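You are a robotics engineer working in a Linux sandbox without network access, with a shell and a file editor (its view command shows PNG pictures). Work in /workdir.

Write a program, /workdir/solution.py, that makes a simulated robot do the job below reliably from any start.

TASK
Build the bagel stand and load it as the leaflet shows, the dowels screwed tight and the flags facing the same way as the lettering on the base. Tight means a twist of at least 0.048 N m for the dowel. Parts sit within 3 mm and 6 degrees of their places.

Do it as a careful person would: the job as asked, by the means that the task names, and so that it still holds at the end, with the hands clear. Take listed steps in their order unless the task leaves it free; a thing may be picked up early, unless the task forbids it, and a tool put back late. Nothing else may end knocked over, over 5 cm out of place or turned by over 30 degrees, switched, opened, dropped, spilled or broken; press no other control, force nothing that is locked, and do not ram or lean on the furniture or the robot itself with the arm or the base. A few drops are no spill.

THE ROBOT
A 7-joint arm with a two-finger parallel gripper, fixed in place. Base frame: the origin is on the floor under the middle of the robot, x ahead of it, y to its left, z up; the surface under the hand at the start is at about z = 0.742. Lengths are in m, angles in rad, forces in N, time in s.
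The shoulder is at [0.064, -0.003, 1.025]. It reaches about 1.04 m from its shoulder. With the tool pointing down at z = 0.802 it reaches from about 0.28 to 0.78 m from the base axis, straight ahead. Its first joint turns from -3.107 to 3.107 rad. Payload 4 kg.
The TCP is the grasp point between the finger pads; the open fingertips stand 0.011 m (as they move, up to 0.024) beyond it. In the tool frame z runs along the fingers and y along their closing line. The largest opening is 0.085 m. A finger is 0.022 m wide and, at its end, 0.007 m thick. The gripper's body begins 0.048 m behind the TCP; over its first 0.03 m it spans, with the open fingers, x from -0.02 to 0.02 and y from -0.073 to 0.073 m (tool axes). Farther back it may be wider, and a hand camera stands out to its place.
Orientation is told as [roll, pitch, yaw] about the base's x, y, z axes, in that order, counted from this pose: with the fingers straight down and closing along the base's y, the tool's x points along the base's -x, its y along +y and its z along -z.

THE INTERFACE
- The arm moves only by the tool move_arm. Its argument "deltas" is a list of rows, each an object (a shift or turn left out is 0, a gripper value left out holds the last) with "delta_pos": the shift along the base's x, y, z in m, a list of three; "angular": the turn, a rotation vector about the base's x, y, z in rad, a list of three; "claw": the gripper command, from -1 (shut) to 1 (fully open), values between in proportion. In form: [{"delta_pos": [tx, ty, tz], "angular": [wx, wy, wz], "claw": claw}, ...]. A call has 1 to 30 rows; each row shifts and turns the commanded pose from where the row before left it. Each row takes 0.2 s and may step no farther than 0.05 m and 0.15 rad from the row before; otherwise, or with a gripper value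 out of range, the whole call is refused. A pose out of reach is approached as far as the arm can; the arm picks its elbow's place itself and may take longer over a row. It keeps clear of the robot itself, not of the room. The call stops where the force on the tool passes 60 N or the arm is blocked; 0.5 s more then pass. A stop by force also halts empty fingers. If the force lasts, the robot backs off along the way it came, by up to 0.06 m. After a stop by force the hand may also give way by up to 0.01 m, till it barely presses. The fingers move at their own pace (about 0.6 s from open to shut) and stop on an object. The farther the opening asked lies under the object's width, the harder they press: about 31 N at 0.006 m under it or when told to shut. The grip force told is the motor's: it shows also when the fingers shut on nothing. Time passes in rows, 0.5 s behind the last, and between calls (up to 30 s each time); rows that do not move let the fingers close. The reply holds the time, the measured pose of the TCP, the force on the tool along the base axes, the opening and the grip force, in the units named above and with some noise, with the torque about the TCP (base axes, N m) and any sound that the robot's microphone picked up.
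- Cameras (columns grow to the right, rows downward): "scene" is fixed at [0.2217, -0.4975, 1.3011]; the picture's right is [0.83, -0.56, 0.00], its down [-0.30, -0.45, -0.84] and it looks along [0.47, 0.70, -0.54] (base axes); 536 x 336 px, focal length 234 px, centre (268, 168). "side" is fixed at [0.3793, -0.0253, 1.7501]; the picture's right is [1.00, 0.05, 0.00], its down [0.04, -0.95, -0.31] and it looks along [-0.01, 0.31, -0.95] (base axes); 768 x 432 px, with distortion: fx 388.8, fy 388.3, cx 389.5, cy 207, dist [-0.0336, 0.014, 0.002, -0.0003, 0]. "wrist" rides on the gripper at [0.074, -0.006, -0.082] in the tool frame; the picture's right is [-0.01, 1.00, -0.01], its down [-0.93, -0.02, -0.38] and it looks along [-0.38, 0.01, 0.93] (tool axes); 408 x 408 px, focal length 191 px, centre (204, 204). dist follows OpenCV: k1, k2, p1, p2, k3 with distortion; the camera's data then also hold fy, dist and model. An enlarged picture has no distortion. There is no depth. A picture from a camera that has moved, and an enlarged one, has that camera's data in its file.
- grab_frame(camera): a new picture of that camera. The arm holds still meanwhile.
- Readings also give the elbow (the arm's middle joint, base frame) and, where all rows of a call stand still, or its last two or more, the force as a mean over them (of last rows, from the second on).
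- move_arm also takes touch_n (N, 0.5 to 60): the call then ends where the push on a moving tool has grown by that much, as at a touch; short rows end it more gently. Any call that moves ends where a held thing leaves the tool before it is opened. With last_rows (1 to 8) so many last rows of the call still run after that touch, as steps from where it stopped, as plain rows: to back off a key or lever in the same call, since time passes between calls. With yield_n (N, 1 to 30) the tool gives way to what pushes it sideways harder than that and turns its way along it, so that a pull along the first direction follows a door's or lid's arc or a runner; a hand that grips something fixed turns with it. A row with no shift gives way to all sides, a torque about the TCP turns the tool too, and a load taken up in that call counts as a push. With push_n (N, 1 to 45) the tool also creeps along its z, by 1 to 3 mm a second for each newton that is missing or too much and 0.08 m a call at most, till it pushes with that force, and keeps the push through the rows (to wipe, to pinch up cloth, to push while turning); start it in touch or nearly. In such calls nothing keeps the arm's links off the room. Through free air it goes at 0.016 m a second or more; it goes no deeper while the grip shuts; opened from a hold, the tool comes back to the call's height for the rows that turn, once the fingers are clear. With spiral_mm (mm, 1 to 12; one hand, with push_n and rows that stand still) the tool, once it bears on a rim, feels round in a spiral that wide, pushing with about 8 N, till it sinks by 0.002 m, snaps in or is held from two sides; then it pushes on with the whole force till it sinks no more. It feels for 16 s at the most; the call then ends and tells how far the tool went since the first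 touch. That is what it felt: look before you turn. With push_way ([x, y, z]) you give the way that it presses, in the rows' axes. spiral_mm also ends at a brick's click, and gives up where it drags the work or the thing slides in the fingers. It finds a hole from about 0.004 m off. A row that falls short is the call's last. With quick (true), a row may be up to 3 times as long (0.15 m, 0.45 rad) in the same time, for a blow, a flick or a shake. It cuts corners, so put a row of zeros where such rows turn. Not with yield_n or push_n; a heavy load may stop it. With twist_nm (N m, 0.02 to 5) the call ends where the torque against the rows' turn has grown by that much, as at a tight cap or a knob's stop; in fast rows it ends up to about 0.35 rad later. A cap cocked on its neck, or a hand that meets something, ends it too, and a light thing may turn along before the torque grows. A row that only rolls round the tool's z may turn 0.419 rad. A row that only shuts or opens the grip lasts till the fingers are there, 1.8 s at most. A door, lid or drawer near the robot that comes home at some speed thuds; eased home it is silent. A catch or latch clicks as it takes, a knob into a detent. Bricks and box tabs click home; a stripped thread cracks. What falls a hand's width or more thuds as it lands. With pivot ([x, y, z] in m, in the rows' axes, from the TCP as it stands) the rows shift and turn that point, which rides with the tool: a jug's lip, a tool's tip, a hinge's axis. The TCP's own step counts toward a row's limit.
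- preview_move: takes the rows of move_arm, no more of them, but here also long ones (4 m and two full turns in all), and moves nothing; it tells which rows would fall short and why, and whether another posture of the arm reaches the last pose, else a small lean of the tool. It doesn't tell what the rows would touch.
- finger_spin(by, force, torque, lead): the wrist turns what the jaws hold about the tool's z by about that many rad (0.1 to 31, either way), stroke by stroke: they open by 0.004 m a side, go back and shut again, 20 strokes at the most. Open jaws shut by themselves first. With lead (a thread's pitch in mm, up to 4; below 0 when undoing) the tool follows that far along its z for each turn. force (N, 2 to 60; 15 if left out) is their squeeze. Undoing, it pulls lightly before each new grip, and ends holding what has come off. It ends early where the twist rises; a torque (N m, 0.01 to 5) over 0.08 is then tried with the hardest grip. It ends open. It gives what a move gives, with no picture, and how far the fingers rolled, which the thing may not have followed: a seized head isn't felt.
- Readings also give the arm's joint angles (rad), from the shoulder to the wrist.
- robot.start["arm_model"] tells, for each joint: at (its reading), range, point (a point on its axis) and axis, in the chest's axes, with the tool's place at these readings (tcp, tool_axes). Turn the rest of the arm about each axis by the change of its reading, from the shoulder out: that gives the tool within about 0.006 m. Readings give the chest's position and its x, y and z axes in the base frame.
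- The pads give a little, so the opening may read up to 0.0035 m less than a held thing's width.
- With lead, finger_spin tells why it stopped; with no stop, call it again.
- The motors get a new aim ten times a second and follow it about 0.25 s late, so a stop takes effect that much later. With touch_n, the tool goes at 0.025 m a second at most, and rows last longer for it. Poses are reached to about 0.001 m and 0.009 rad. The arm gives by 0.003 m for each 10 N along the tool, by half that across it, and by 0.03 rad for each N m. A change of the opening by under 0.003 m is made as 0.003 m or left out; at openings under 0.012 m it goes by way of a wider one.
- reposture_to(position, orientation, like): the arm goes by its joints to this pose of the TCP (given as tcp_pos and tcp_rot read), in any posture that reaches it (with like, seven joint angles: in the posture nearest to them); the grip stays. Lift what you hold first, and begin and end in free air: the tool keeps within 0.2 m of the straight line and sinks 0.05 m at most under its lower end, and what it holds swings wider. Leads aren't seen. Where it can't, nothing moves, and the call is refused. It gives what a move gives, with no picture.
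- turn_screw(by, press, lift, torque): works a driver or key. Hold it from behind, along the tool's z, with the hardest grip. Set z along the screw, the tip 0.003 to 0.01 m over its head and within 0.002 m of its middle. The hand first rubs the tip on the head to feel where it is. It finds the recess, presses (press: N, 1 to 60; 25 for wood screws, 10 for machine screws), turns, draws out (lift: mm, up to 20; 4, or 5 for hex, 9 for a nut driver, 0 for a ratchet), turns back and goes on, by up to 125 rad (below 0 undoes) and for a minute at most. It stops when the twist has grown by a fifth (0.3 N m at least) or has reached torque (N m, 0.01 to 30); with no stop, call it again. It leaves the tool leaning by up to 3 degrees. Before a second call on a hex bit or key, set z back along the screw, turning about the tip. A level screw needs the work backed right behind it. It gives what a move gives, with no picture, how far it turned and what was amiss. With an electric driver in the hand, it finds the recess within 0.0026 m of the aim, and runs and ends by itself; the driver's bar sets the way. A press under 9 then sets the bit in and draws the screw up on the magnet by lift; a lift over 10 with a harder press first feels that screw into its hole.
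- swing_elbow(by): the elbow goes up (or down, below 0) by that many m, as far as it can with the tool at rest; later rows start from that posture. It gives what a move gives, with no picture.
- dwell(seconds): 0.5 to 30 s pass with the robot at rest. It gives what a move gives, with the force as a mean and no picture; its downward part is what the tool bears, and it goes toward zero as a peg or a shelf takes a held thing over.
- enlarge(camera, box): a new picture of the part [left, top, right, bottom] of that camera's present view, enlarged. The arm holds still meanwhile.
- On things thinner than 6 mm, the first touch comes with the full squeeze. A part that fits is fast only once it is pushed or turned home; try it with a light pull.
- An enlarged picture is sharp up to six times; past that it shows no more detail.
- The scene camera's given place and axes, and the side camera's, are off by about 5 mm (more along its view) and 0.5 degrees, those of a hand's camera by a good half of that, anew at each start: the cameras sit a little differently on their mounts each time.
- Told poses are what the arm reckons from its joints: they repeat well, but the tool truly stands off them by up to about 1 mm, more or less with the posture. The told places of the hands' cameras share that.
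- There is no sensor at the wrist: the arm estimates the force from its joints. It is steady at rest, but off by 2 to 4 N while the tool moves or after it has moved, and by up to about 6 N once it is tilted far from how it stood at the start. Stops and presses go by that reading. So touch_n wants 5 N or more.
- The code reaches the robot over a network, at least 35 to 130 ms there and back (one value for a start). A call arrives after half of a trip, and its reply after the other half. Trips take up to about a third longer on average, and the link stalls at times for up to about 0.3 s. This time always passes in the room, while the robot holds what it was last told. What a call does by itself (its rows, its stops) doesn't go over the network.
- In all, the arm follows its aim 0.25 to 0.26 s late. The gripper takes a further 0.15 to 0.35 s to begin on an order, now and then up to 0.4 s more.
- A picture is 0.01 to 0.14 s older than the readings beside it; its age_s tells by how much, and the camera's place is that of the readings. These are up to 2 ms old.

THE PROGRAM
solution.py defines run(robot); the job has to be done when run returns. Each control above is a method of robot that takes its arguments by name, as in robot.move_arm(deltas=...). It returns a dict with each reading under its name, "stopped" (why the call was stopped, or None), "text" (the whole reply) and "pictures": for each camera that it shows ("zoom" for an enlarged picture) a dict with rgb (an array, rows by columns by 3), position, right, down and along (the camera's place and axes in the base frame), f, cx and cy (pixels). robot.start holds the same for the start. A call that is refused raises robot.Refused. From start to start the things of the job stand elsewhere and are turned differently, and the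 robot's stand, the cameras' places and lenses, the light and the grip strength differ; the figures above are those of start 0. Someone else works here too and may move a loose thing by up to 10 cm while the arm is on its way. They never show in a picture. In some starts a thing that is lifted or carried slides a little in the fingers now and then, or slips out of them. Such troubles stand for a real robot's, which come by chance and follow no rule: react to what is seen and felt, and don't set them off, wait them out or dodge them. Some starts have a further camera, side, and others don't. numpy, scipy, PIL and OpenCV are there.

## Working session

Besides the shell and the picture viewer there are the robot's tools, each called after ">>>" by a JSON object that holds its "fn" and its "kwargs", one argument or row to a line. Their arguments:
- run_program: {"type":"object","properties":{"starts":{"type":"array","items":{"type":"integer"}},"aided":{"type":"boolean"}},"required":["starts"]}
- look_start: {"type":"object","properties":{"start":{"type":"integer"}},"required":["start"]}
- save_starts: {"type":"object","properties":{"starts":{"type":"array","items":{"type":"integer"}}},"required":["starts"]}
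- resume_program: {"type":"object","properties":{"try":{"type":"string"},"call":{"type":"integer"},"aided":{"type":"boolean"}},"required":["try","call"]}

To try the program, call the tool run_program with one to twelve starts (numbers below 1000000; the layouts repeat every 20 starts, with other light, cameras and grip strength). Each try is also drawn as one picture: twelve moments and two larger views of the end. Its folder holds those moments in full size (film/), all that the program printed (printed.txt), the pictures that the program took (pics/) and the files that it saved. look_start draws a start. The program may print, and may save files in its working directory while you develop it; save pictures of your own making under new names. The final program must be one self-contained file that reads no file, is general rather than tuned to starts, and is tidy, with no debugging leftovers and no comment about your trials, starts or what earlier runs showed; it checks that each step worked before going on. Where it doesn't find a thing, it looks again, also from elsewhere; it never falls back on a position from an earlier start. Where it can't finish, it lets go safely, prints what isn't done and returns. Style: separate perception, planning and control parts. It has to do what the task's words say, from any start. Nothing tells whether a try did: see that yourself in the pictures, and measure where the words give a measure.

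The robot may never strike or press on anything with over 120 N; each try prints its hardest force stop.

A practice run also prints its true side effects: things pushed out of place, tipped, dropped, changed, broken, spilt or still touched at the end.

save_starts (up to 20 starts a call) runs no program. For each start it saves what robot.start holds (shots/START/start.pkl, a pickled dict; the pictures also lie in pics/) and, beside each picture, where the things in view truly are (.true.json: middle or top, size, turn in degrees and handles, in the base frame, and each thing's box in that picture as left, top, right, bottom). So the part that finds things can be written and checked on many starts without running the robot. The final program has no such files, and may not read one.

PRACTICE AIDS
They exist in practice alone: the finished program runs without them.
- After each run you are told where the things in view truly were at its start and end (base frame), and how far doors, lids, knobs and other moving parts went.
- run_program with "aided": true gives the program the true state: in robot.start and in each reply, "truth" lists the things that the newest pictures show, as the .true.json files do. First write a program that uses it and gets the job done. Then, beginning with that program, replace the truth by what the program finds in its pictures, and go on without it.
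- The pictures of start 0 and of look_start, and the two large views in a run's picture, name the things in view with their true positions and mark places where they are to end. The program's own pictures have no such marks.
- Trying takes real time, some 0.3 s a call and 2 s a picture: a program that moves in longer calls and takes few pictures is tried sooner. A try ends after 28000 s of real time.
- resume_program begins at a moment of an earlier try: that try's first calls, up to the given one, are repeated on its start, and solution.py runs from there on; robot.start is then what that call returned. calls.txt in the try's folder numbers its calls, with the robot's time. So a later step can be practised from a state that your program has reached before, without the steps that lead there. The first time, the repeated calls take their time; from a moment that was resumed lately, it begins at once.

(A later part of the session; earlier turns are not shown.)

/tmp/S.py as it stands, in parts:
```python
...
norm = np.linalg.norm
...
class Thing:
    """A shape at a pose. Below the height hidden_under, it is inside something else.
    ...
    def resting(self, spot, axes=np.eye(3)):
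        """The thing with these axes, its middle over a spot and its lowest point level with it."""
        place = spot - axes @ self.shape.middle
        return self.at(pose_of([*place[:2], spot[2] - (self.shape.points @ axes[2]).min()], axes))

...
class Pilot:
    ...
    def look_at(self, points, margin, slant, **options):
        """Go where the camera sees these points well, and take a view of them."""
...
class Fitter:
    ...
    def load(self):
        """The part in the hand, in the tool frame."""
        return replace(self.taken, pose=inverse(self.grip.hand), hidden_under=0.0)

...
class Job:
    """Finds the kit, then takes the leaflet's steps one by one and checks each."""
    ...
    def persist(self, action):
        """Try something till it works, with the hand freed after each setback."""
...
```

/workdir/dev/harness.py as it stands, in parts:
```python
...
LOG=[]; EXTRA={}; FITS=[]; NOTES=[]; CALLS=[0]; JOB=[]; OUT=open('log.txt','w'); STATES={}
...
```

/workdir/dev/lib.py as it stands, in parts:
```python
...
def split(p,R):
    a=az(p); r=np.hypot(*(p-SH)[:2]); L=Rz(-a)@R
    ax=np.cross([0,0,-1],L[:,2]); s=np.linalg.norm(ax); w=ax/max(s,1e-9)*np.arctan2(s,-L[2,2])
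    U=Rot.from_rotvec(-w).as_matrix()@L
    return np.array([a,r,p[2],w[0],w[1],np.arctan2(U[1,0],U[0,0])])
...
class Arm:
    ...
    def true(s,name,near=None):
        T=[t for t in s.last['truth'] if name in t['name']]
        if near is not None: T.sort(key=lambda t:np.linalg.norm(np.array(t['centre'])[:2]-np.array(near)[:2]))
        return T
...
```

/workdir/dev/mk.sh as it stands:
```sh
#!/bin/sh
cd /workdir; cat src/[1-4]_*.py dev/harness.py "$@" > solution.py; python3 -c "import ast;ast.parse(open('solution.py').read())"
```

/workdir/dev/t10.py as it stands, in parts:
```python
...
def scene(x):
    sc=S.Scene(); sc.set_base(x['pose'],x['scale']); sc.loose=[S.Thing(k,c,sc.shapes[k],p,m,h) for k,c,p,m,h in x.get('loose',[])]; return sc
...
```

>>> {"fn": "save_starts", "kwargs": {
  "starts": [68,1021,1022,1023,1024,1025,1026,1027,1028,1029,1030,1031,1032,1033,1034,1035,1036,1037,1038,1039]
}}

```text
shots/68: start.pkl, pics/000_scene.true.json, pics/000_wrist.true.json, pics/000_side.true.json
shots/1021: start.pkl, pics/000_scene.true.json, pics/000_wrist.true.json, pics/000_side.true.json
shots/1022: start.pkl, pics/000_scene.true.json, pics/000_wrist.true.json, pics/000_side.true.json
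shots/1023: start.pkl, pics/000_scene.true.json, pics/000_wrist.true.json, pics/000_side.true.json
shots/1024: start.pkl, pics/000_scene.true.json, pics/000_wrist.true.json, pics/000_side.true.json
shots/1025: start.pkl, pics/000_scene.true.json, pics/000_wrist.true.json, pics/000_side.true.json
shots/1026: start.pkl, pics/000_scene.true.json, pics/000_wrist.true.json, pics/000_side.true.json
shots/1027: start.pkl, pics/000_scene.true.json, pics/000_wrist.true.json, pics/000_side.true.json
shots/1028: start.pkl, pics/000_scene.true.json, pics/000_wrist.true.json, pics/000_side.true.json
shots/1029: start.pkl, pics/000_scene.true.json, pics/000_wrist.true.json, pics/000_side.true.json
shots/1030: start.pkl, pics/000_scene.true.json, pics/000_wrist.true.json, pics/000_side.true.json
shots/1031: start.pkl, pics/000_scene.true.json, pics/000_wrist.true.json, pics/000_side.true.json
shots/1032: start.pkl, pics/000_scene.true.json, pics/000_wrist.true.json, pics/000_side.true.json
shots/1033: start.pkl, pics/000_scene.true.json, pics/000_wrist.true.json, pics/000_side.true.json
shots/1034: start.pkl, pics/000_scene.true.json, pics/000_wrist.true.json, pics/000_side.true.json
shots/1035: start.pkl, pics/000_scene.true.json, pics/000_wrist.true.json, pics/000_side.true.json
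shots/1036: start.pkl, pics/000_scene.true.json, pics/000_wrist.true.json, pics/000_side.true.json
shots/1037: start.pkl, pics/000_scene.true.json, pics/000_wrist.true.json, pics/000_side.true.json
shots/1038: start.pkl, pics/000_scene.true.json, pics/000_wrist.true.json, pics/000_side.true.json
shots/1039: start.pkl, pics/000_scene.true.json, pics/000_wrist.true.json, pics/000_side.true.json
```

>>> {"fn": "save_starts", "kwargs": {
  "starts": [1040,1041,1042,1043,1044,1045,1046,1047,1048,1049,1050,1051,1052,1053,1054,1055,1056,1057,1058,1059]
}}

```text
shots/1040: start.pkl, pics/000_scene.true.json, pics/000_wrist.true.json, pics/000_side.true.json
shots/1041: start.pkl, pics/000_scene.true.json, pics/000_wrist.true.json, pics/000_side.true.json
shots/1042: start.pkl, pics/000_scene.true.json, pics/000_wrist.true.json, pics/000_side.true.json
shots/1043: start.pkl, pics/000_scene.true.json, pics/000_wrist.true.json, pics/000_side.true.json
shots/1044: start.pkl, pics/000_scene.true.json, pics/000_wrist.true.json, pics/000_side.true.json
shots/1045: start.pkl, pics/000_scene.true.json, pics/000_wrist.true.json, pics/000_side.true.json
shots/1046: start.pkl, pics/000_scene.true.json, pics/000_wrist.true.json, pics/000_side.true.json
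shots/1047: start.pkl, pics/000_scene.true.json, pics/000_wrist.true.json, pics/000_side.true.json
shots/1048: start.pkl, pics/000_scene.true.json, pics/000_wrist.true.json, pics/000_side.true.json
shots/1049: start.pkl, pics/000_scene.true.json, pics/000_wrist.true.json, pics/000_side.true.json
shots/1050: start.pkl, pics/000_scene.true.json, pics/000_wrist.true.json, pics/000_side.true.json
shots/1051: start.pkl, pics/000_scene.true.json, pics/000_wrist.true.json, pics/000_side.true.json
shots/1052: start.pkl, pics/000_scene.true.json, pics/000_wrist.true.json, pics/000_side.true.json
shots/1053: start.pkl, pics/000_scene.true.json, pics/000_wrist.true.json, pics/000_side.true.json
shots/1054: start.pkl, pics/000_scene.true.json, pics/000_wrist.true.json, pics/000_side.true.json
shots/1055: start.pkl, pics/000_scene.true.json, pics/000_wrist.true.json, pics/000_side.true.json
shots/1056: start.pkl, pics/000_scene.true.json, pics/000_wrist.true.json, pics/000_side.true.json
shots/1057: start.pkl, pics/000_scene.true.json, pics/000_wrist.true.json, pics/000_side.true.json
shots/1058: start.pkl, pics/000_scene.true.json, pics/000_wrist.true.json, pics/000_side.true.json
shots/1059: start.pkl, pics/000_scene.true.json, pics/000_wrist.true.json, pics/000_side.true.json
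```

>>> {"fn": "save_starts", "kwargs": {
  "starts": [1060,1061,1062,1063,1064,1065,1066,1067,1068,1069,1070,1071,1072,1073,1074,1075,1076,1077,1078,1079]
}}

```text
shots/1060: start.pkl, pics/000_scene.true.json, pics/000_wrist.true.json, pics/000_side.true.json
shots/1061: start.pkl, pics/000_scene.true.json, pics/000_wrist.true.json, pics/000_side.true.json
shots/1062: start.pkl, pics/000_scene.true.json, pics/000_wrist.true.json, pics/000_side.true.json
shots/1063: start.pkl, pics/000_scene.true.json, pics/000_wrist.true.json, pics/000_side.true.json
shots/1064: start.pkl, pics/000_scene.true.json, pics/000_wrist.true.json, pics/000_side.true.json
shots/1065: start.pkl, pics/000_scene.true.json, pics/000_wrist.true.json, pics/000_side.true.json
shots/1066: start.pkl, pics/000_scene.true.json, pics/000_wrist.true.json, pics/000_side.true.json
shots/1067: start.pkl, pics/000_scene.true.json, pics/000_wrist.true.json, pics/000_side.true.json
shots/1068: start.pkl, pics/000_scene.true.json, pics/000_wrist.true.json, pics/000_side.true.json
shots/1069: start.pkl, pics/000_scene.true.json, pics/000_wrist.true.json, pics/000_side.true.json
shots/1070: start.pkl, pics/000_scene.true.json, pics/000_wrist.true.json, pics/000_side.true.json
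shots/1071: start.pkl, pics/000_scene.true.json, pics/000_wrist.true.json, pics/000_side.true.json
shots/1072: start.pkl, pics/000_scene.true.json, pics/000_wrist.true.json, pics/000_side.true.json
shots/1073: start.pkl, pics/000_scene.true.json, pics/000_wrist.true.json, pics/000_side.true.json
shots/1074: start.pkl, pics/000_scene.true.json, pics/000_wrist.true.json, pics/000_side.true.json
shots/1075: start.pkl, pics/000_scene.true.json, pics/000_wrist.true.json, pics/000_side.true.json
shots/1076: start.pkl, pics/000_scene.true.json, pics/000_wrist.true.json, pics/000_side.true.json
shots/1077: start.pkl, pics/000_scene.true.json, pics/000_wrist.true.json, pics/000_side.true.json
shots/1078: start.pkl, pics/000_scene.true.json, pics/000_wrist.true.json, pics/000_side.true.json
shots/1079: start.pkl, pics/000_scene.true.json, pics/000_wrist.true.json, pics/000_side.true.json
```

>>> {"fn": "save_starts", "kwargs": {
  "starts": [1080,1081,1082,1083,1084,1085,1086,1087,1088,1089,1090,1091,1092,1093,1094,1095,1096,1097,1098,1099]
}}

```text
shots/1080: start.pkl, pics/000_scene.true.json, pics/000_wrist.true.json, pics/000_side.true.json
shots/1081: start.pkl, pics/000_scene.true.json, pics/000_wrist.true.json, pics/000_side.true.json
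shots/1082: start.pkl, pics/000_scene.true.json, pics/000_wrist.true.json, pics/000_side.true.json
shots/1083: start.pkl, pics/000_scene.true.json, pics/000_wrist.true.json, pics/000_side.true.json
shots/1084: start.pkl, pics/000_scene.true.json, pics/000_wrist.true.json, pics/000_side.true.json
shots/1085: start.pkl, pics/000_scene.true.json, pics/000_wrist.true.json, pics/000_side.true.json
shots/1086: start.pkl, pics/000_scene.true.json, pics/000_wrist.true.json, pics/000_side.true.json
shots/1087: start.pkl, pics/000_scene.true.json, pics/000_wrist.true.json, pics/000_side.true.json
shots/1088: start.pkl, pics/000_scene.true.json, pics/000_wrist.true.json, pics/000_side.true.json
shots/1089: start.pkl, pics/000_scene.true.json, pics/000_wrist.true.json, pics/000_side.true.json
shots/1090: start.pkl, pics/000_scene.true.json, pics/000_wrist.true.json, pics/000_side.true.json
shots/1091: start.pkl, pics/000_scene.true.json, pics/000_wrist.true.json, pics/000_side.true.json
shots/1092: start.pkl, pics/000_scene.true.json, pics/000_wrist.true.json, pics/000_side.true.json
shots/1093: start.pkl, pics/000_scene.true.json, pics/000_wrist.true.json, pics/000_side.true.json
shots/1094: start.pkl, pics/000_scene.true.json, pics/000_wrist.true.json, pics/000_side.true.json
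shots/1095: start.pkl, pics/000_scene.true.json, pics/000_wrist.true.json, pics/000_side.true.json
shots/1096: start.pkl, pics/000_scene.true.json, pics/000_wrist.true.json, pics/000_side.true.json
shots/1097: start.pkl, pics/000_scene.true.json, pics/000_wrist.true.json, pics/000_side.true.json
shots/1098: start.pkl, pics/000_scene.true.json, pics/000_wrist.true.json, pics/000_side.true.json
shots/1099: start.pkl, pics/000_scene.true.json, pics/000_wrist.true.json, pics/000_side.true.json
```

>>> {"fn": "save_starts", "kwargs": {
  "starts": [1100,1101,1102,1103,1104,1105,1106,1107,1108,1109,1110,1111,1112,1113,1114,1115,1116,1117,1118,1119]
}}

```text
shots/1100: start.pkl, pics/000_scene.true.json, pics/000_wrist.true.json, pics/000_side.true.json
shots/1101: start.pkl, pics/000_scene.true.json, pics/000_wrist.true.json, pics/000_side.true.json
shots/1102: start.pkl, pics/000_scene.true.json, pics/000_wrist.true.json, pics/000_side.true.json
shots/1103: start.pkl, pics/000_scene.true.json, pics/000_wrist.true.json, pics/000_side.true.json
shots/1104: start.pkl, pics/000_scene.true.json, pics/000_wrist.true.json, pics/000_side.true.json
shots/1105: start.pkl, pics/000_scene.true.json, pics/000_wrist.true.json, pics/000_side.true.json
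shots/1106: start.pkl, pics/000_scene.true.json, pics/000_wrist.true.json, pics/000_side.true.json
shots/1107: start.pkl, pics/000_scene.true.json, pics/000_wrist.true.json, pics/000_side.true.json
shots/1108: start.pkl, pics/000_scene.true.json, pics/000_wrist.true.json, pics/000_side.true.json
shots/1109: start.pkl, pics/000_scene.true.json, pics/000_wrist.true.json, pics/000_side.true.json
shots/1110: start.pkl, pics/000_scene.true.json, pics/000_wrist.true.json, pics/000_side.true.json
shots/1111: start.pkl, pics/000_scene.true.json, pics/000_wrist.true.json, pics/000_side.true.json
shots/1112: start.pkl, pics/000_scene.true.json, pics/000_wrist.true.json, pics/000_side.true.json
shots/1113: start.pkl, pics/000_scene.true.json, pics/000_wrist.true.json, pics/000_side.true.json
shots/1114: start.pkl, pics/000_scene.true.json, pics/000_wrist.true.json, pics/000_side.true.json
shots/1115: start.pkl, pics/000_scene.true.json, pics/000_wrist.true.json, pics/000_side.true.json
shots/1116: start.pkl, pics/000_scene.true.json, pics/000_wrist.true.json, pics/000_side.true.json
shots/1117: start.pkl, pics/000_scene.true.json, pics/000_wrist.true.json, pics/000_side.true.json
shots/1118: start.pkl, pics/000_scene.true.json, pics/000_wrist.true.json, pics/000_side.true.json
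shots/1119: start.pkl, pics/000_scene.true.json, pics/000_wrist.true.json, pics/000_side.true.json
```

```bash
cd /workdir && cat > dev/t42.py <<'E'
import sys,glob,os,pickle,json,numpy as np,cv2
sys.path.insert(0,'/workdir/dev')
rows=[]
for d in glob.glob('/workdir/shots/*/start.pkl'):
    s=int(d.split('/')[-2]); st=pickle.load(open(d,'rb')); p=st['pictures']['wrist']; r=p['rgb']
    T=json.load(open(d.replace('start.pkl','pics/000_wrist.true.json')))
    T=T if isinstance(T,list) else T.get('things',T)
    A=np.column_stack([p[k] for k in('right','down','along')])
    # table colour: ring of points round each kit part
    pts=[]
    for t in T:
        if any(k in t['name'] for k in('bagel','collar','flag')) and 'centre' in t:
            c=np.array(t['centre']); a=np.arange(16)*np.pi/8
            pts+=list(np.column_stack([c[0]+0.045*np.cos(a),c[1]+0.045*np.sin(a),np.full(16,0.742)]))
    if not pts: continue
    l=(np.array(pts)-p['position'])@A; q=np.round(l[:,:2]/l[:,2:]*p['f']+[p['cx'],p['cy']]).astype(int)
    q=q[(q>=0).all(1)&(q[:,0]<408)&(q[:,1]<230)]
    if len(q)<8: continue
    px=r[q[:,1],q[:,0]].astype(float); px=px[px.min(1)>=np.percentile(px.min(1),50)]
    g=r[:230].astype(np.float32).mean(2); grain=np.median(np.abs(g-cv2.blur(g,(3,3))))
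    rows.append((s,px.mean(0),(px.min(1)>=252).mean(),grain,(r[:230].min(2)>=250).mean()))
pickle.dump(rows,open('/tmp/light.pkl','wb'))
def show(t,k,n=8):
    print(t)
    for r in sorted(rows,key=k)[:n]: print('  ',r[0],r[0]%20,r[1].round(0),'%.2f grain %.2f burnt %.2f'%r[2:])
print(len(rows))
show('bright',lambda r:-r[4],14); show('dark',lambda r:r[1].mean())
show('warm',lambda r:r[1][2]/r[1][0],5); show('cold',lambda r:-r[1][2]/r[1][0],5)
show('green',lambda r:(r[1][0]+r[1][2])/r[1][1],5); show('magenta',lambda r:-(r[1][0]+r[1][2])/r[1][1],5); show('grain',lambda r:-r[3],5)
print([r for r in rows if r[0]==68])
E
python3 dev/t42.py; df -h /workdir | tail -1; du -sh runs shots
```

```text
166
bright
   1036 16 [255. 255. 244.] 0.00 grain 1.00 burnt 0.35
   68 8 [255. 255. 255.] 1.00 grain 0.59 burnt 0.31
   38 18 [253. 254. 245.] 0.33 grain 1.00 burnt 0.15
   1092 12 [254. 254. 254.] 1.00 grain 1.15 burnt 0.13
   1100 0 [254. 255. 251.] 0.66 grain 0.41 burnt 0.13
   33 13 [255. 254. 255.] 0.89 grain 0.74 burnt 0.13
   1083 3 [255. 253. 254.] 0.80 grain 0.89 burnt 0.12
   13 13 [250. 254. 254.] 0.47 grain 0.63 burnt 0.10
   1015 15 [254. 254. 252.] 0.60 grain 1.56 burnt 0.09
   1 1 [250. 246. 236.] 0.10 grain 1.26 burnt 0.09
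   1044 4 [254. 254. 246.] 0.38 grain 0.67 burnt 0.09
   1075 15 [251. 252. 243.] 0.30 grain 0.67 burnt 0.08
   19 19 [249. 254. 252.] 0.23 grain 0.70 burnt 0.08
   1028 8 [249. 255. 250.] 0.22 grain 0.70 burnt 0.07
dark
   1061 1 [159. 169. 155.] 0.00 grain 1.26 burnt 0.00
   1098 18 [169. 163. 152.] 0.00 grain 0.93 burnt 0.00
   1014 14 [179. 164. 155.] 0.00 grain 1.07 burnt 0.00
   1029 9 [161. 173. 167.] 0.00 grain 0.74 burnt 0.00
   1009 9 [159. 169. 179.] 0.00 grain 1.22 burnt 0.00
   1078 18 [178. 164. 166.] 0.00 grain 1.30 burnt 0.00
   46 6 [168. 173. 173.] 0.00 grain 1.30 burnt 0.00
   1107 7 [174. 182. 168.] 0.00 grain 0.81 burnt 0.00
warm
   32 12 [223. 195. 177.] 0.00 grain 1.44 burnt 0.00
   1058 18 [246. 234. 196.] 0.00 grain 0.93 burnt 0.00
   1088 8 [232. 214. 191.] 0.00 grain 0.81 burnt 0.00
   1041 1 [252. 243. 208.] 0.00 grain 0.59 burnt 0.00
   1033 13 [246. 242. 204.] 0.00 grain 1.41 burnt 0.00
cold
   1009 9 [159. 169. 179.] 0.00 grain 1.22 burnt 0.00
   22 2 [172. 180. 194.] 0.00 grain 0.63 burnt 0.00
   1025 5 [164. 183. 184.] 0.00 grain 0.93 burnt 0.00
   1005 5 [212. 226. 238.] 0.00 grain 1.30 burnt 0.00
   1072 12 [175. 188. 190.] 0.00 grain 0.56 burnt 0.00
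green
   1022 2 [196. 205. 171.] 0.00 grain 0.67 burnt 0.00
   1089 9 [192. 206. 178.] 0.00 grain 1.56 burnt 0.00
   9 9 [202. 222. 199.] 0.00 grain 0.78 burnt 0.00
   1066 6 [193. 212. 193.] 0.00 grain 1.11 burnt 0.00
   1060 0 [206. 226. 208.] 0.00 grain 0.93 burnt 0.00
magenta
   17 17 [249. 216. 212.] 0.00 grain 0.63 burnt 0.00
   1079 19 [221. 203. 210.] 0.00 grain 1.11 burnt 0.00
   1105 5 [190. 177. 184.] 0.00 grain 0.70 burnt 0.00
   1078 18 [178. 164. 166.] 0.00 grain 1.30 burnt 0.00
   18 18 [198. 184. 187.] 0.00 grain 0.81 burnt 0.00
grain
   1102 2 [186. 191. 176.] 0.00 grain 1.70 burnt 0.00
   1035 15 [239. 254. 243.] 0.00 grain 1.59 burnt 0.00
   1089 9 [192. 206. 178.] 0.00 grain 1.56 burnt 0.00
   1015 15 [254. 254. 252.] 0.60 grain 1.56 burnt 0.09
   1064 4 [253. 254. 252.] 0.57 grain 1.52 burnt 0.07
[(68, array([255., 255., 255.]), np.float64(1.0), np.float32(0.59259033), np.float64(0.31041133844842284))]
/dev/vda        252G  7.5G   74G  10% /
5.3G	runs
502M	shots
```

```bash
cd /workdir && python3 - <<'E'
import cv2,numpy as np
g=[]
for s in (68,1036,1092,1083,1061,1098,1058,1089):
    im=cv2.imread(f'shots/{s}/pics/000_wrist.png')[:260]; cv2.putText(im,str(s),(3,255),0,0.6,(0,0,255),2); g.append(im)
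cv2.imwrite('v/a.png',np.vstack([np.hstack(g[:4]),np.hstack(g[4:])]))
E
sed -n 420,709p src/4_control.py
```

```text
        opening = 0.99 * width
        while opening > 0.88 * width:
            self.arm.set_opening(opening)
            squeeze = self.arm.mean_squeeze(SOFT_GRIP)
            if squeeze > SOFT_GRIP:
                return
            opening -= 0.0002 if squeeze > SOFT_GRIP / 2 else 0.0004
            self.arm.set_opening(opening + 0.005)
        raise Setback("the fingers find nothing between them")

    def grasp(self, part, grip):
        """Look once more from just over the part, then close the fingers on it."""
        arm = self.arm
        arm.set_opening(grip.opening)
        self.pilot.go(backed_off(grip.hand_at(part)))
        self.scene.forget(part)
        self.scene.last_handled = part.middle
        close = self.camera.close_up(part.points, 0.012).without(self.scene.posts)
        part = fit(part, [close], slack(0.002, 0.0003, yaw=0.05))
        if part.match < 0.5:
            raise Setback("the part is no longer where it was")
        hand = grip.hand_at(part)
        arm.slide(backed_off(hand, 0.8))
        arm.slide(hand, 0.004, touch_n=7)
        if not arm.is_at(hand, 0.003, 0.03):
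            self.reach.failed.append(hand)
            raise Setback("the fingers met something on their way down")
        if part.kind == "bagel":
            self.squeeze_softly(grip.width)
        else:
            arm.set_opening(max(grip.width - 0.005, grip.width / 3))
        self.taken, self.grip = part, grip

    def take(self, part, grip):
        self.grasp(part, grip)
        if not (self.holds() and self.arm.rise(APPROACH, 0.01) and self.holds()):
            raise Setback("the part isn't in the hand")

    def let_go(self):
        self.scene.last_handled = self.held.middle
        self.arm.set_opening(max(np.ptp(self.load.points[:, 1]) + 0.008, 0.026))
        self.taken = self.grip = None

    def set_down(self, placed):
        """Leave the held part in a pose on the table, and draw the fingers back from it."""
        arm, hand = self.arm, placed.pose @ self.grip.hand
        self.pilot.go(shifted(hand, APPROACH * UP), self.load)
        arm.slide(shifted(hand, 0.0005 * UP), 0.004, touch_n=7)
        self.let_go()
        self.scene.loose.append(placed)
        arm.slide(shifted(arm.pose, -APPROACH * hand[:3, 2]), 0.01)

    def put_back(self):
        """Set down what the hand holds where it came from, and lift the hand clear."""
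        if self.taken and self.measure_load():
            self.set_down(self.taken)
        if self.taken:
            self.let_go()
        if self.arm.pose[2, 3] < self.scene.table + TRAVEL_HEIGHT + APPROACH:
            self.arm.rise(APPROACH)

    def drag(self, part, hand, shift):
        """Bear lightly on a part with the shut fingers, and slide it over the table."""
        arm = self.arm
        arm.set_opening(0.001)
        self.pilot.go(backed_off(hand))
        arm.slide(backed_off(hand, 0.3), 0.005, touch_n=6)
        if not arm.slide(shifted(hand, -0.018 * UP), 0.0015, touch_n=6):
            arm.slide(shifted(arm.pose, shift), 0.004, push_n=7, push_way=[0, 0, -1])
        arm.rise(APPROACH)
        self.scene.forget(part)
        self.scene.loose.append(replace(part, pose=shifted(part.pose, 0.8 * shift), stray=True))

    def rearrange(self, part):
        """Bring a part into the open and as upright as it gets. Tells whether there was a way."""
        if plan := self.planner.clearing(part):
            self.take(*plan)
            _, placed = self.planner.resting_place(self.taken, self.grip)
            self.set_down(replace(placed, stray=True, hidden_under=0.0) if placed else self.taken)
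        elif part.kind != "bagel" and part.stray and (plan := self.planner.drag(part)):
            self.drag(part, *plan)
        return bool(plan)

    def measure_load(self, view=None):
        """Correct the held part's pose in the hand from a view. Tells whether it is there."""
        held = self.held
        seen = fit_held(held, view or self.camera.close_up(held.points, 0.014), self.arm.pose)
        if seen.match > 0.4:
            self.grip = replace(self.grip, hand=inverse(seen.pose) @ self.arm.pose)
        return self.holds() and (seen.match > 0.4 or held.kind != "bagel")

    def sight_entry(self, step, view):
        """Where the view shows the hole or the post's top that the step's part goes to."""
        entry = self.scene.entry(step)
        if step.kind == "dowel":
            pixel = find_insert(view, entry, 0.008)
            return None if pixel is None else view.on_level(pixel, entry[2])
        top = replace(self.scene.post(step.post), hidden_under=entry[2] - 0.025)
        seen = fit(top, [view.without([self.held])], slack(0.002))
        return seen.position if seen.match > 0.45 else None

    def line_up(self, step):
        """Bring the held part near its place, and measure both in one view. Gives the delivery."""
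        entry = self.scene.entry(step)
        for _ in range(3):
            planned = self.grip
            _, delivery = self.planner.delivery(step, planned, self.arm.posture)
            if delivery is None:
                raise Setback("the part can't be brought to its place as it is held")
            seated = delivery.seated
            self.pilot.go(delivery.waiting, self.load)
            view = self.camera.close_up(np.vstack([self.held.points, entry]), 0.014)
            if not self.measure_load(view):
                raise Setback("the part has left the hand")
            seen = self.sight_entry(step, view)
            if seen is not None and is_near(planned.hand, self.grip.hand, 0.004, 0.06):
                return replace(delivery, seated=seated.at(shifted(seated.pose, seen - entry)))
        raise Setback("the stand isn't where it was")

    def poise(self, pose):
        """Hold the part at this pose, however it has slid in the fingers."""
        for _ in range(3):
            aimed = self.grip.hand
            if not (self.arm.slide(pose @ aimed) and self.measure_load()):
                raise Setback("the part has left the hand")
            self.arm.settle(pose @ self.grip.hand)
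            if is_near(aimed, self.grip.hand, 0.0015, 0.02):
                return

    def thread_on(self, step, delivery, offset):
        """Lower the part through its entry, aiming off by an offset. Tells whether it went."""
        arm, seated = self.arm, shifted(delivery.seated.pose, offset)
        depth = self.scene.entry(step)[2] - delivery.seated.points[:, 2].min()
        aim, enough = ENTRY_DEPTHS[step.kind]
        self.poise(shifted(seated, (depth + 0.013) * UP))
        home = seated @ self.grip.hand
        arm.slide(shifted(home, (depth - aim) * UP), 0.0015, touch_n=6)
        sunk = home[2, 3] + depth - arm.pose[2, 3]
        entered = sunk > enough
        if sunk < 0:  # it touched early, so it has slid down in the fingers
            self.grip = replace(self.grip, hand=shifted(self.grip.hand, -sunk * UP))
        if entered and delivery.seated.is_ring:
            low = shifted(home, (delivery.drop + 0.0015) * UP)
            if arm.slide(low, 0.005, touch_n=9):
                arm.settle(low)
        if entered:
            self.let_go()
        arm.rise(max(home[2, 3] + depth + 0.02 - arm.pose[2, 3], APPROACH * entered))
        return entered

    def put(self, step):
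        """Line the held part up by sight and lower it into place; feel round if it sticks."""
        for ahead, sideways in FEELING_AIMS:
            delivery, across = self.line_up(step), self.arm.pose[:3, 1]
            if self.thread_on(step, delivery, ahead * np.cross(UP, across) + sideways * across):
                return
        raise Setback("the part doesn't go on")

    def tighten(self, step):
        """Grasp the dowel that stands in its hole from straight above, and screw it tight."""
        arm, post = self.arm, self.scene.post(step.post)
        loose = post.at(shifted(post.pose, THREAD_TRAVEL * UP))
        hand = pose_of(loose.position - 0.01 * UP, hand_axes(self.reach.azimuth(post.position)))
        arm.set_opening(0.036)
        with self.scene.assuming(loose):
            self.pilot.go(shifted(hand, APPROACH * UP))
        arm.settle(shifted(hand, APPROACH * UP))
        view = self.camera.close_up(loose.points, 0.015)
        if fit(loose, [view], slack(0.003, 0.002, 0.03)).match < 0.4:
            raise Setback("the dowel doesn't stand in its hole")
        if not arm.slide(hand, 0.005, touch_n=7):
            raise Setback("the fingers met something on their way down")
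        tight = any(arm.screw_in() and arm.screw_in() for _ in range(5))
        arm.set_opening(0.03)
        arm.rise(APPROACH)
        if not tight:
            raise Setback("the dowel doesn't come tight")

    def straighten(self, step, part):
        """Grasp a part that is on the stand but not in its seat, and move it there."""
        if plan := self.planner.grasp(part, step):
            correction = turned_like(self.scene.seat(step), part).pose @ inverse(part.pose)
            self.grasp(*plan)
            hand = shifted(correction @ self.taken.pose @ self.grip.hand, 0.001 * UP)
            if self.arm.slide(hand, 0.003, touch_n=7):
                self.arm.settle(hand)
            self.let_go()
            self.arm.rise(APPROACH)


class Job:
    """Finds the kit, then takes the leaflet's steps one by one and checks each."""

    def __init__(self, robot):
        self.robot, self.pilot = robot, Pilot(robot)
        self.scene = self.pilot.scene
        self.scout, self.fitter = Scout(self.pilot), Fitter(self.pilot)
        self.under_way = None  # the step whose part was taken last, till it is found in place

    def persist(self, action):
        """Try something till it works, with the hand freed after each setback."""
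        for attempt in range(ATTEMPTS):
            try:
                if attempt:
                    self.fitter.put_back()
                return action(attempt)
            except (Setback, self.robot.Refused) as setback:
                reason = str(setback)
        raise Setback(reason)

    def prepare(self, _attempt):
        self.scout.measure_base()
        self.scout.read_leaflet()
        self.scout.find_front()

    def fetch(self, steps):
        """Take a part for one of the steps, and tell which. An awkward one is rearranged first."""
        for _ in range(ATTEMPTS):
            awkward = []
            for step, part in self.scout.parts_for(steps):
                if plan := self.pilot.planner.grasp(part, step):
                    self.fitter.take(*plan)
                    return step
                if not part.stray:
                    awkward.append(part)
                elif self.fitter.rearrange(part):
                    break
            else:
                if not any(map(self.fitter.rearrange, awkward)):
                    break
        raise Setback("no part for the next step is found within the hand's reach")

    def adjust(self, step):
        """Look at a step's part on the stand, and set it right where it is off. Gives the part."""
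        part = self.scout.inspect(step)
        for notable in NOTABLE_MISFITS:
            if part and step.kind != "dowel" and self.scene.misfit(step, part) > notable:
                self.fitter.straighten(step, part)
                part = self.scout.inspect(step)
        return part

    def readjust(self):
        """Set right those parts on the stand that a falling part may have struck."""
        for step in self.scene.exposed_steps:
            self.scene.done.remove(step)
            try:
                self.adjust(step)
            finally:
                self.scene.done.append(step)

    def finish(self, step):
        """Tighten the step's part if it is a dowel, and see that it is in its place."""
        if step.kind == "dowel":
            self.fitter.tighten(step)
        part = self.adjust(step)
        if part is None or self.scene.misfit(step, part) > MOST_MISFIT:
            raise Setback(f"the {step} isn't in its place")
        self.scene.done.append(step)
        self.under_way = None

    def advance(self, attempt):
        """Get one more step done. After a setback, first see how things stand."""
        if attempt:
            self.scout.survey(SURVEY_SHIFTS[(attempt - 1) % len(SURVEY_SHIFTS)])
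            if not (self.under_way and self.scout.inspect(self.under_way)):
                self.under_way = None
                self.scout.round_up()
                if self.scene.strays:
                    self.readjust()
        if not self.under_way:
            self.under_way = self.fetch(self.scene.open_stages[0])
            self.fitter.put(self.under_way)
        self.finish(self.under_way)

    def run(self):
        try:
            self.persist(self.prepare)
            while self.scene.open_stages:
                self.persist(self.advance)
            print("The stand is built and loaded.")
        except Setback as setback:
            left = ", ".join(str(step) for stage in self.scene.open_stages for step in stage)
            print(f"Stopped because {setback}. Not done: {left or 'the whole stand'}.")
        with suppress(Setback, self.robot.Refused):
            self.fitter.put_back()
            self.pilot.hover(self.scout.ahead)


def run(robot):
    Job(robot).run()
```

View /workdir/v/a.png

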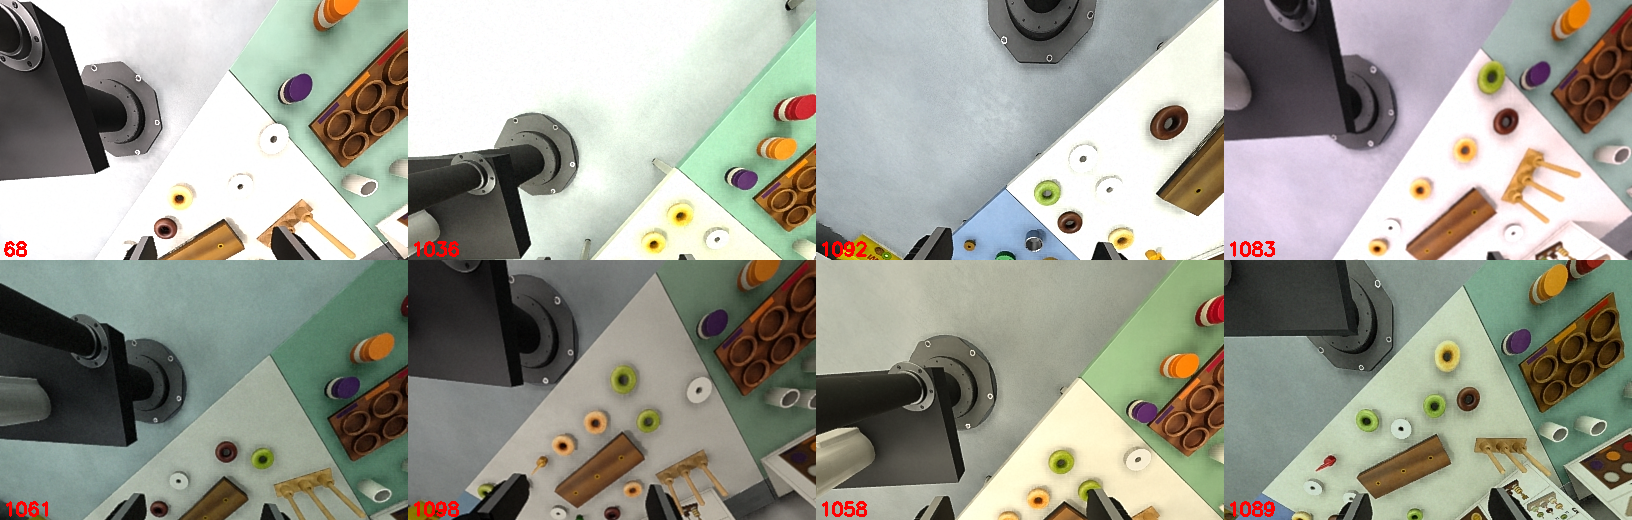

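```bash
cd /workdir && cat dev/truth.py; cat > dev/c2.py <<'E'

def _run(self):
    self.persist(self.prepare)
    seen={}
    for l in LOG:
        for t in l['truth'] or []:
            if t['name'] in('collar','plain mini bagel'): seen[tuple(np.round(t['centre'][:2],2))]=t
    done=[]
    for t in seen.values():
        c=np.array(t['centre'])
        if any(norm(c-d)<0.02 for d in done): continue
        done.append(c); kind='collar' if t['name']=='collar' else 'bagel'
        p=Thing(kind,'white',self.scene.shapes[kind],np.eye(4)).resting(np.append(c[:2],self.scene.table))
        with suppress(Setback): self.pilot.look_at(p.points,0.1,0.25,distance=0.33)
    print([(t.colour,round(t.match,2)) for t in self.scene.loose][-6:],len(self.scene.loose))
Job.run=_run
E
dev/mk.sh dev/c2.py
```

```text
import json,glob,numpy as np
def truth(s):
    T={}
    for f in glob.glob(f'/workdir/shots/{s}/pics/*.true.json'):
        for t in json.load(open(f))['things']: T[(t['name'],tuple(t['centre']))]=t
    return list(T.values())
if __name__=='__main__':
  for s in range(20):
    T=truth(s)
    r=lambda n:sorted(round(float(np.hypot(t['centre'][0]-0.06,t['centre'][1])),2) for t in T if any(k in t['name'] for k in n))
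    P=np.array([t['centre'][:2] for t in T if t['name']!='dowel']); D=np.linalg.norm(P[:,None]-P,axis=2)+np.eye(len(P))
    print(s,r(['dowel']),r(['flag']),r(['bagel','collar'])[:1],r(['bagel','collar'])[-3:],D.min().round(3))
```

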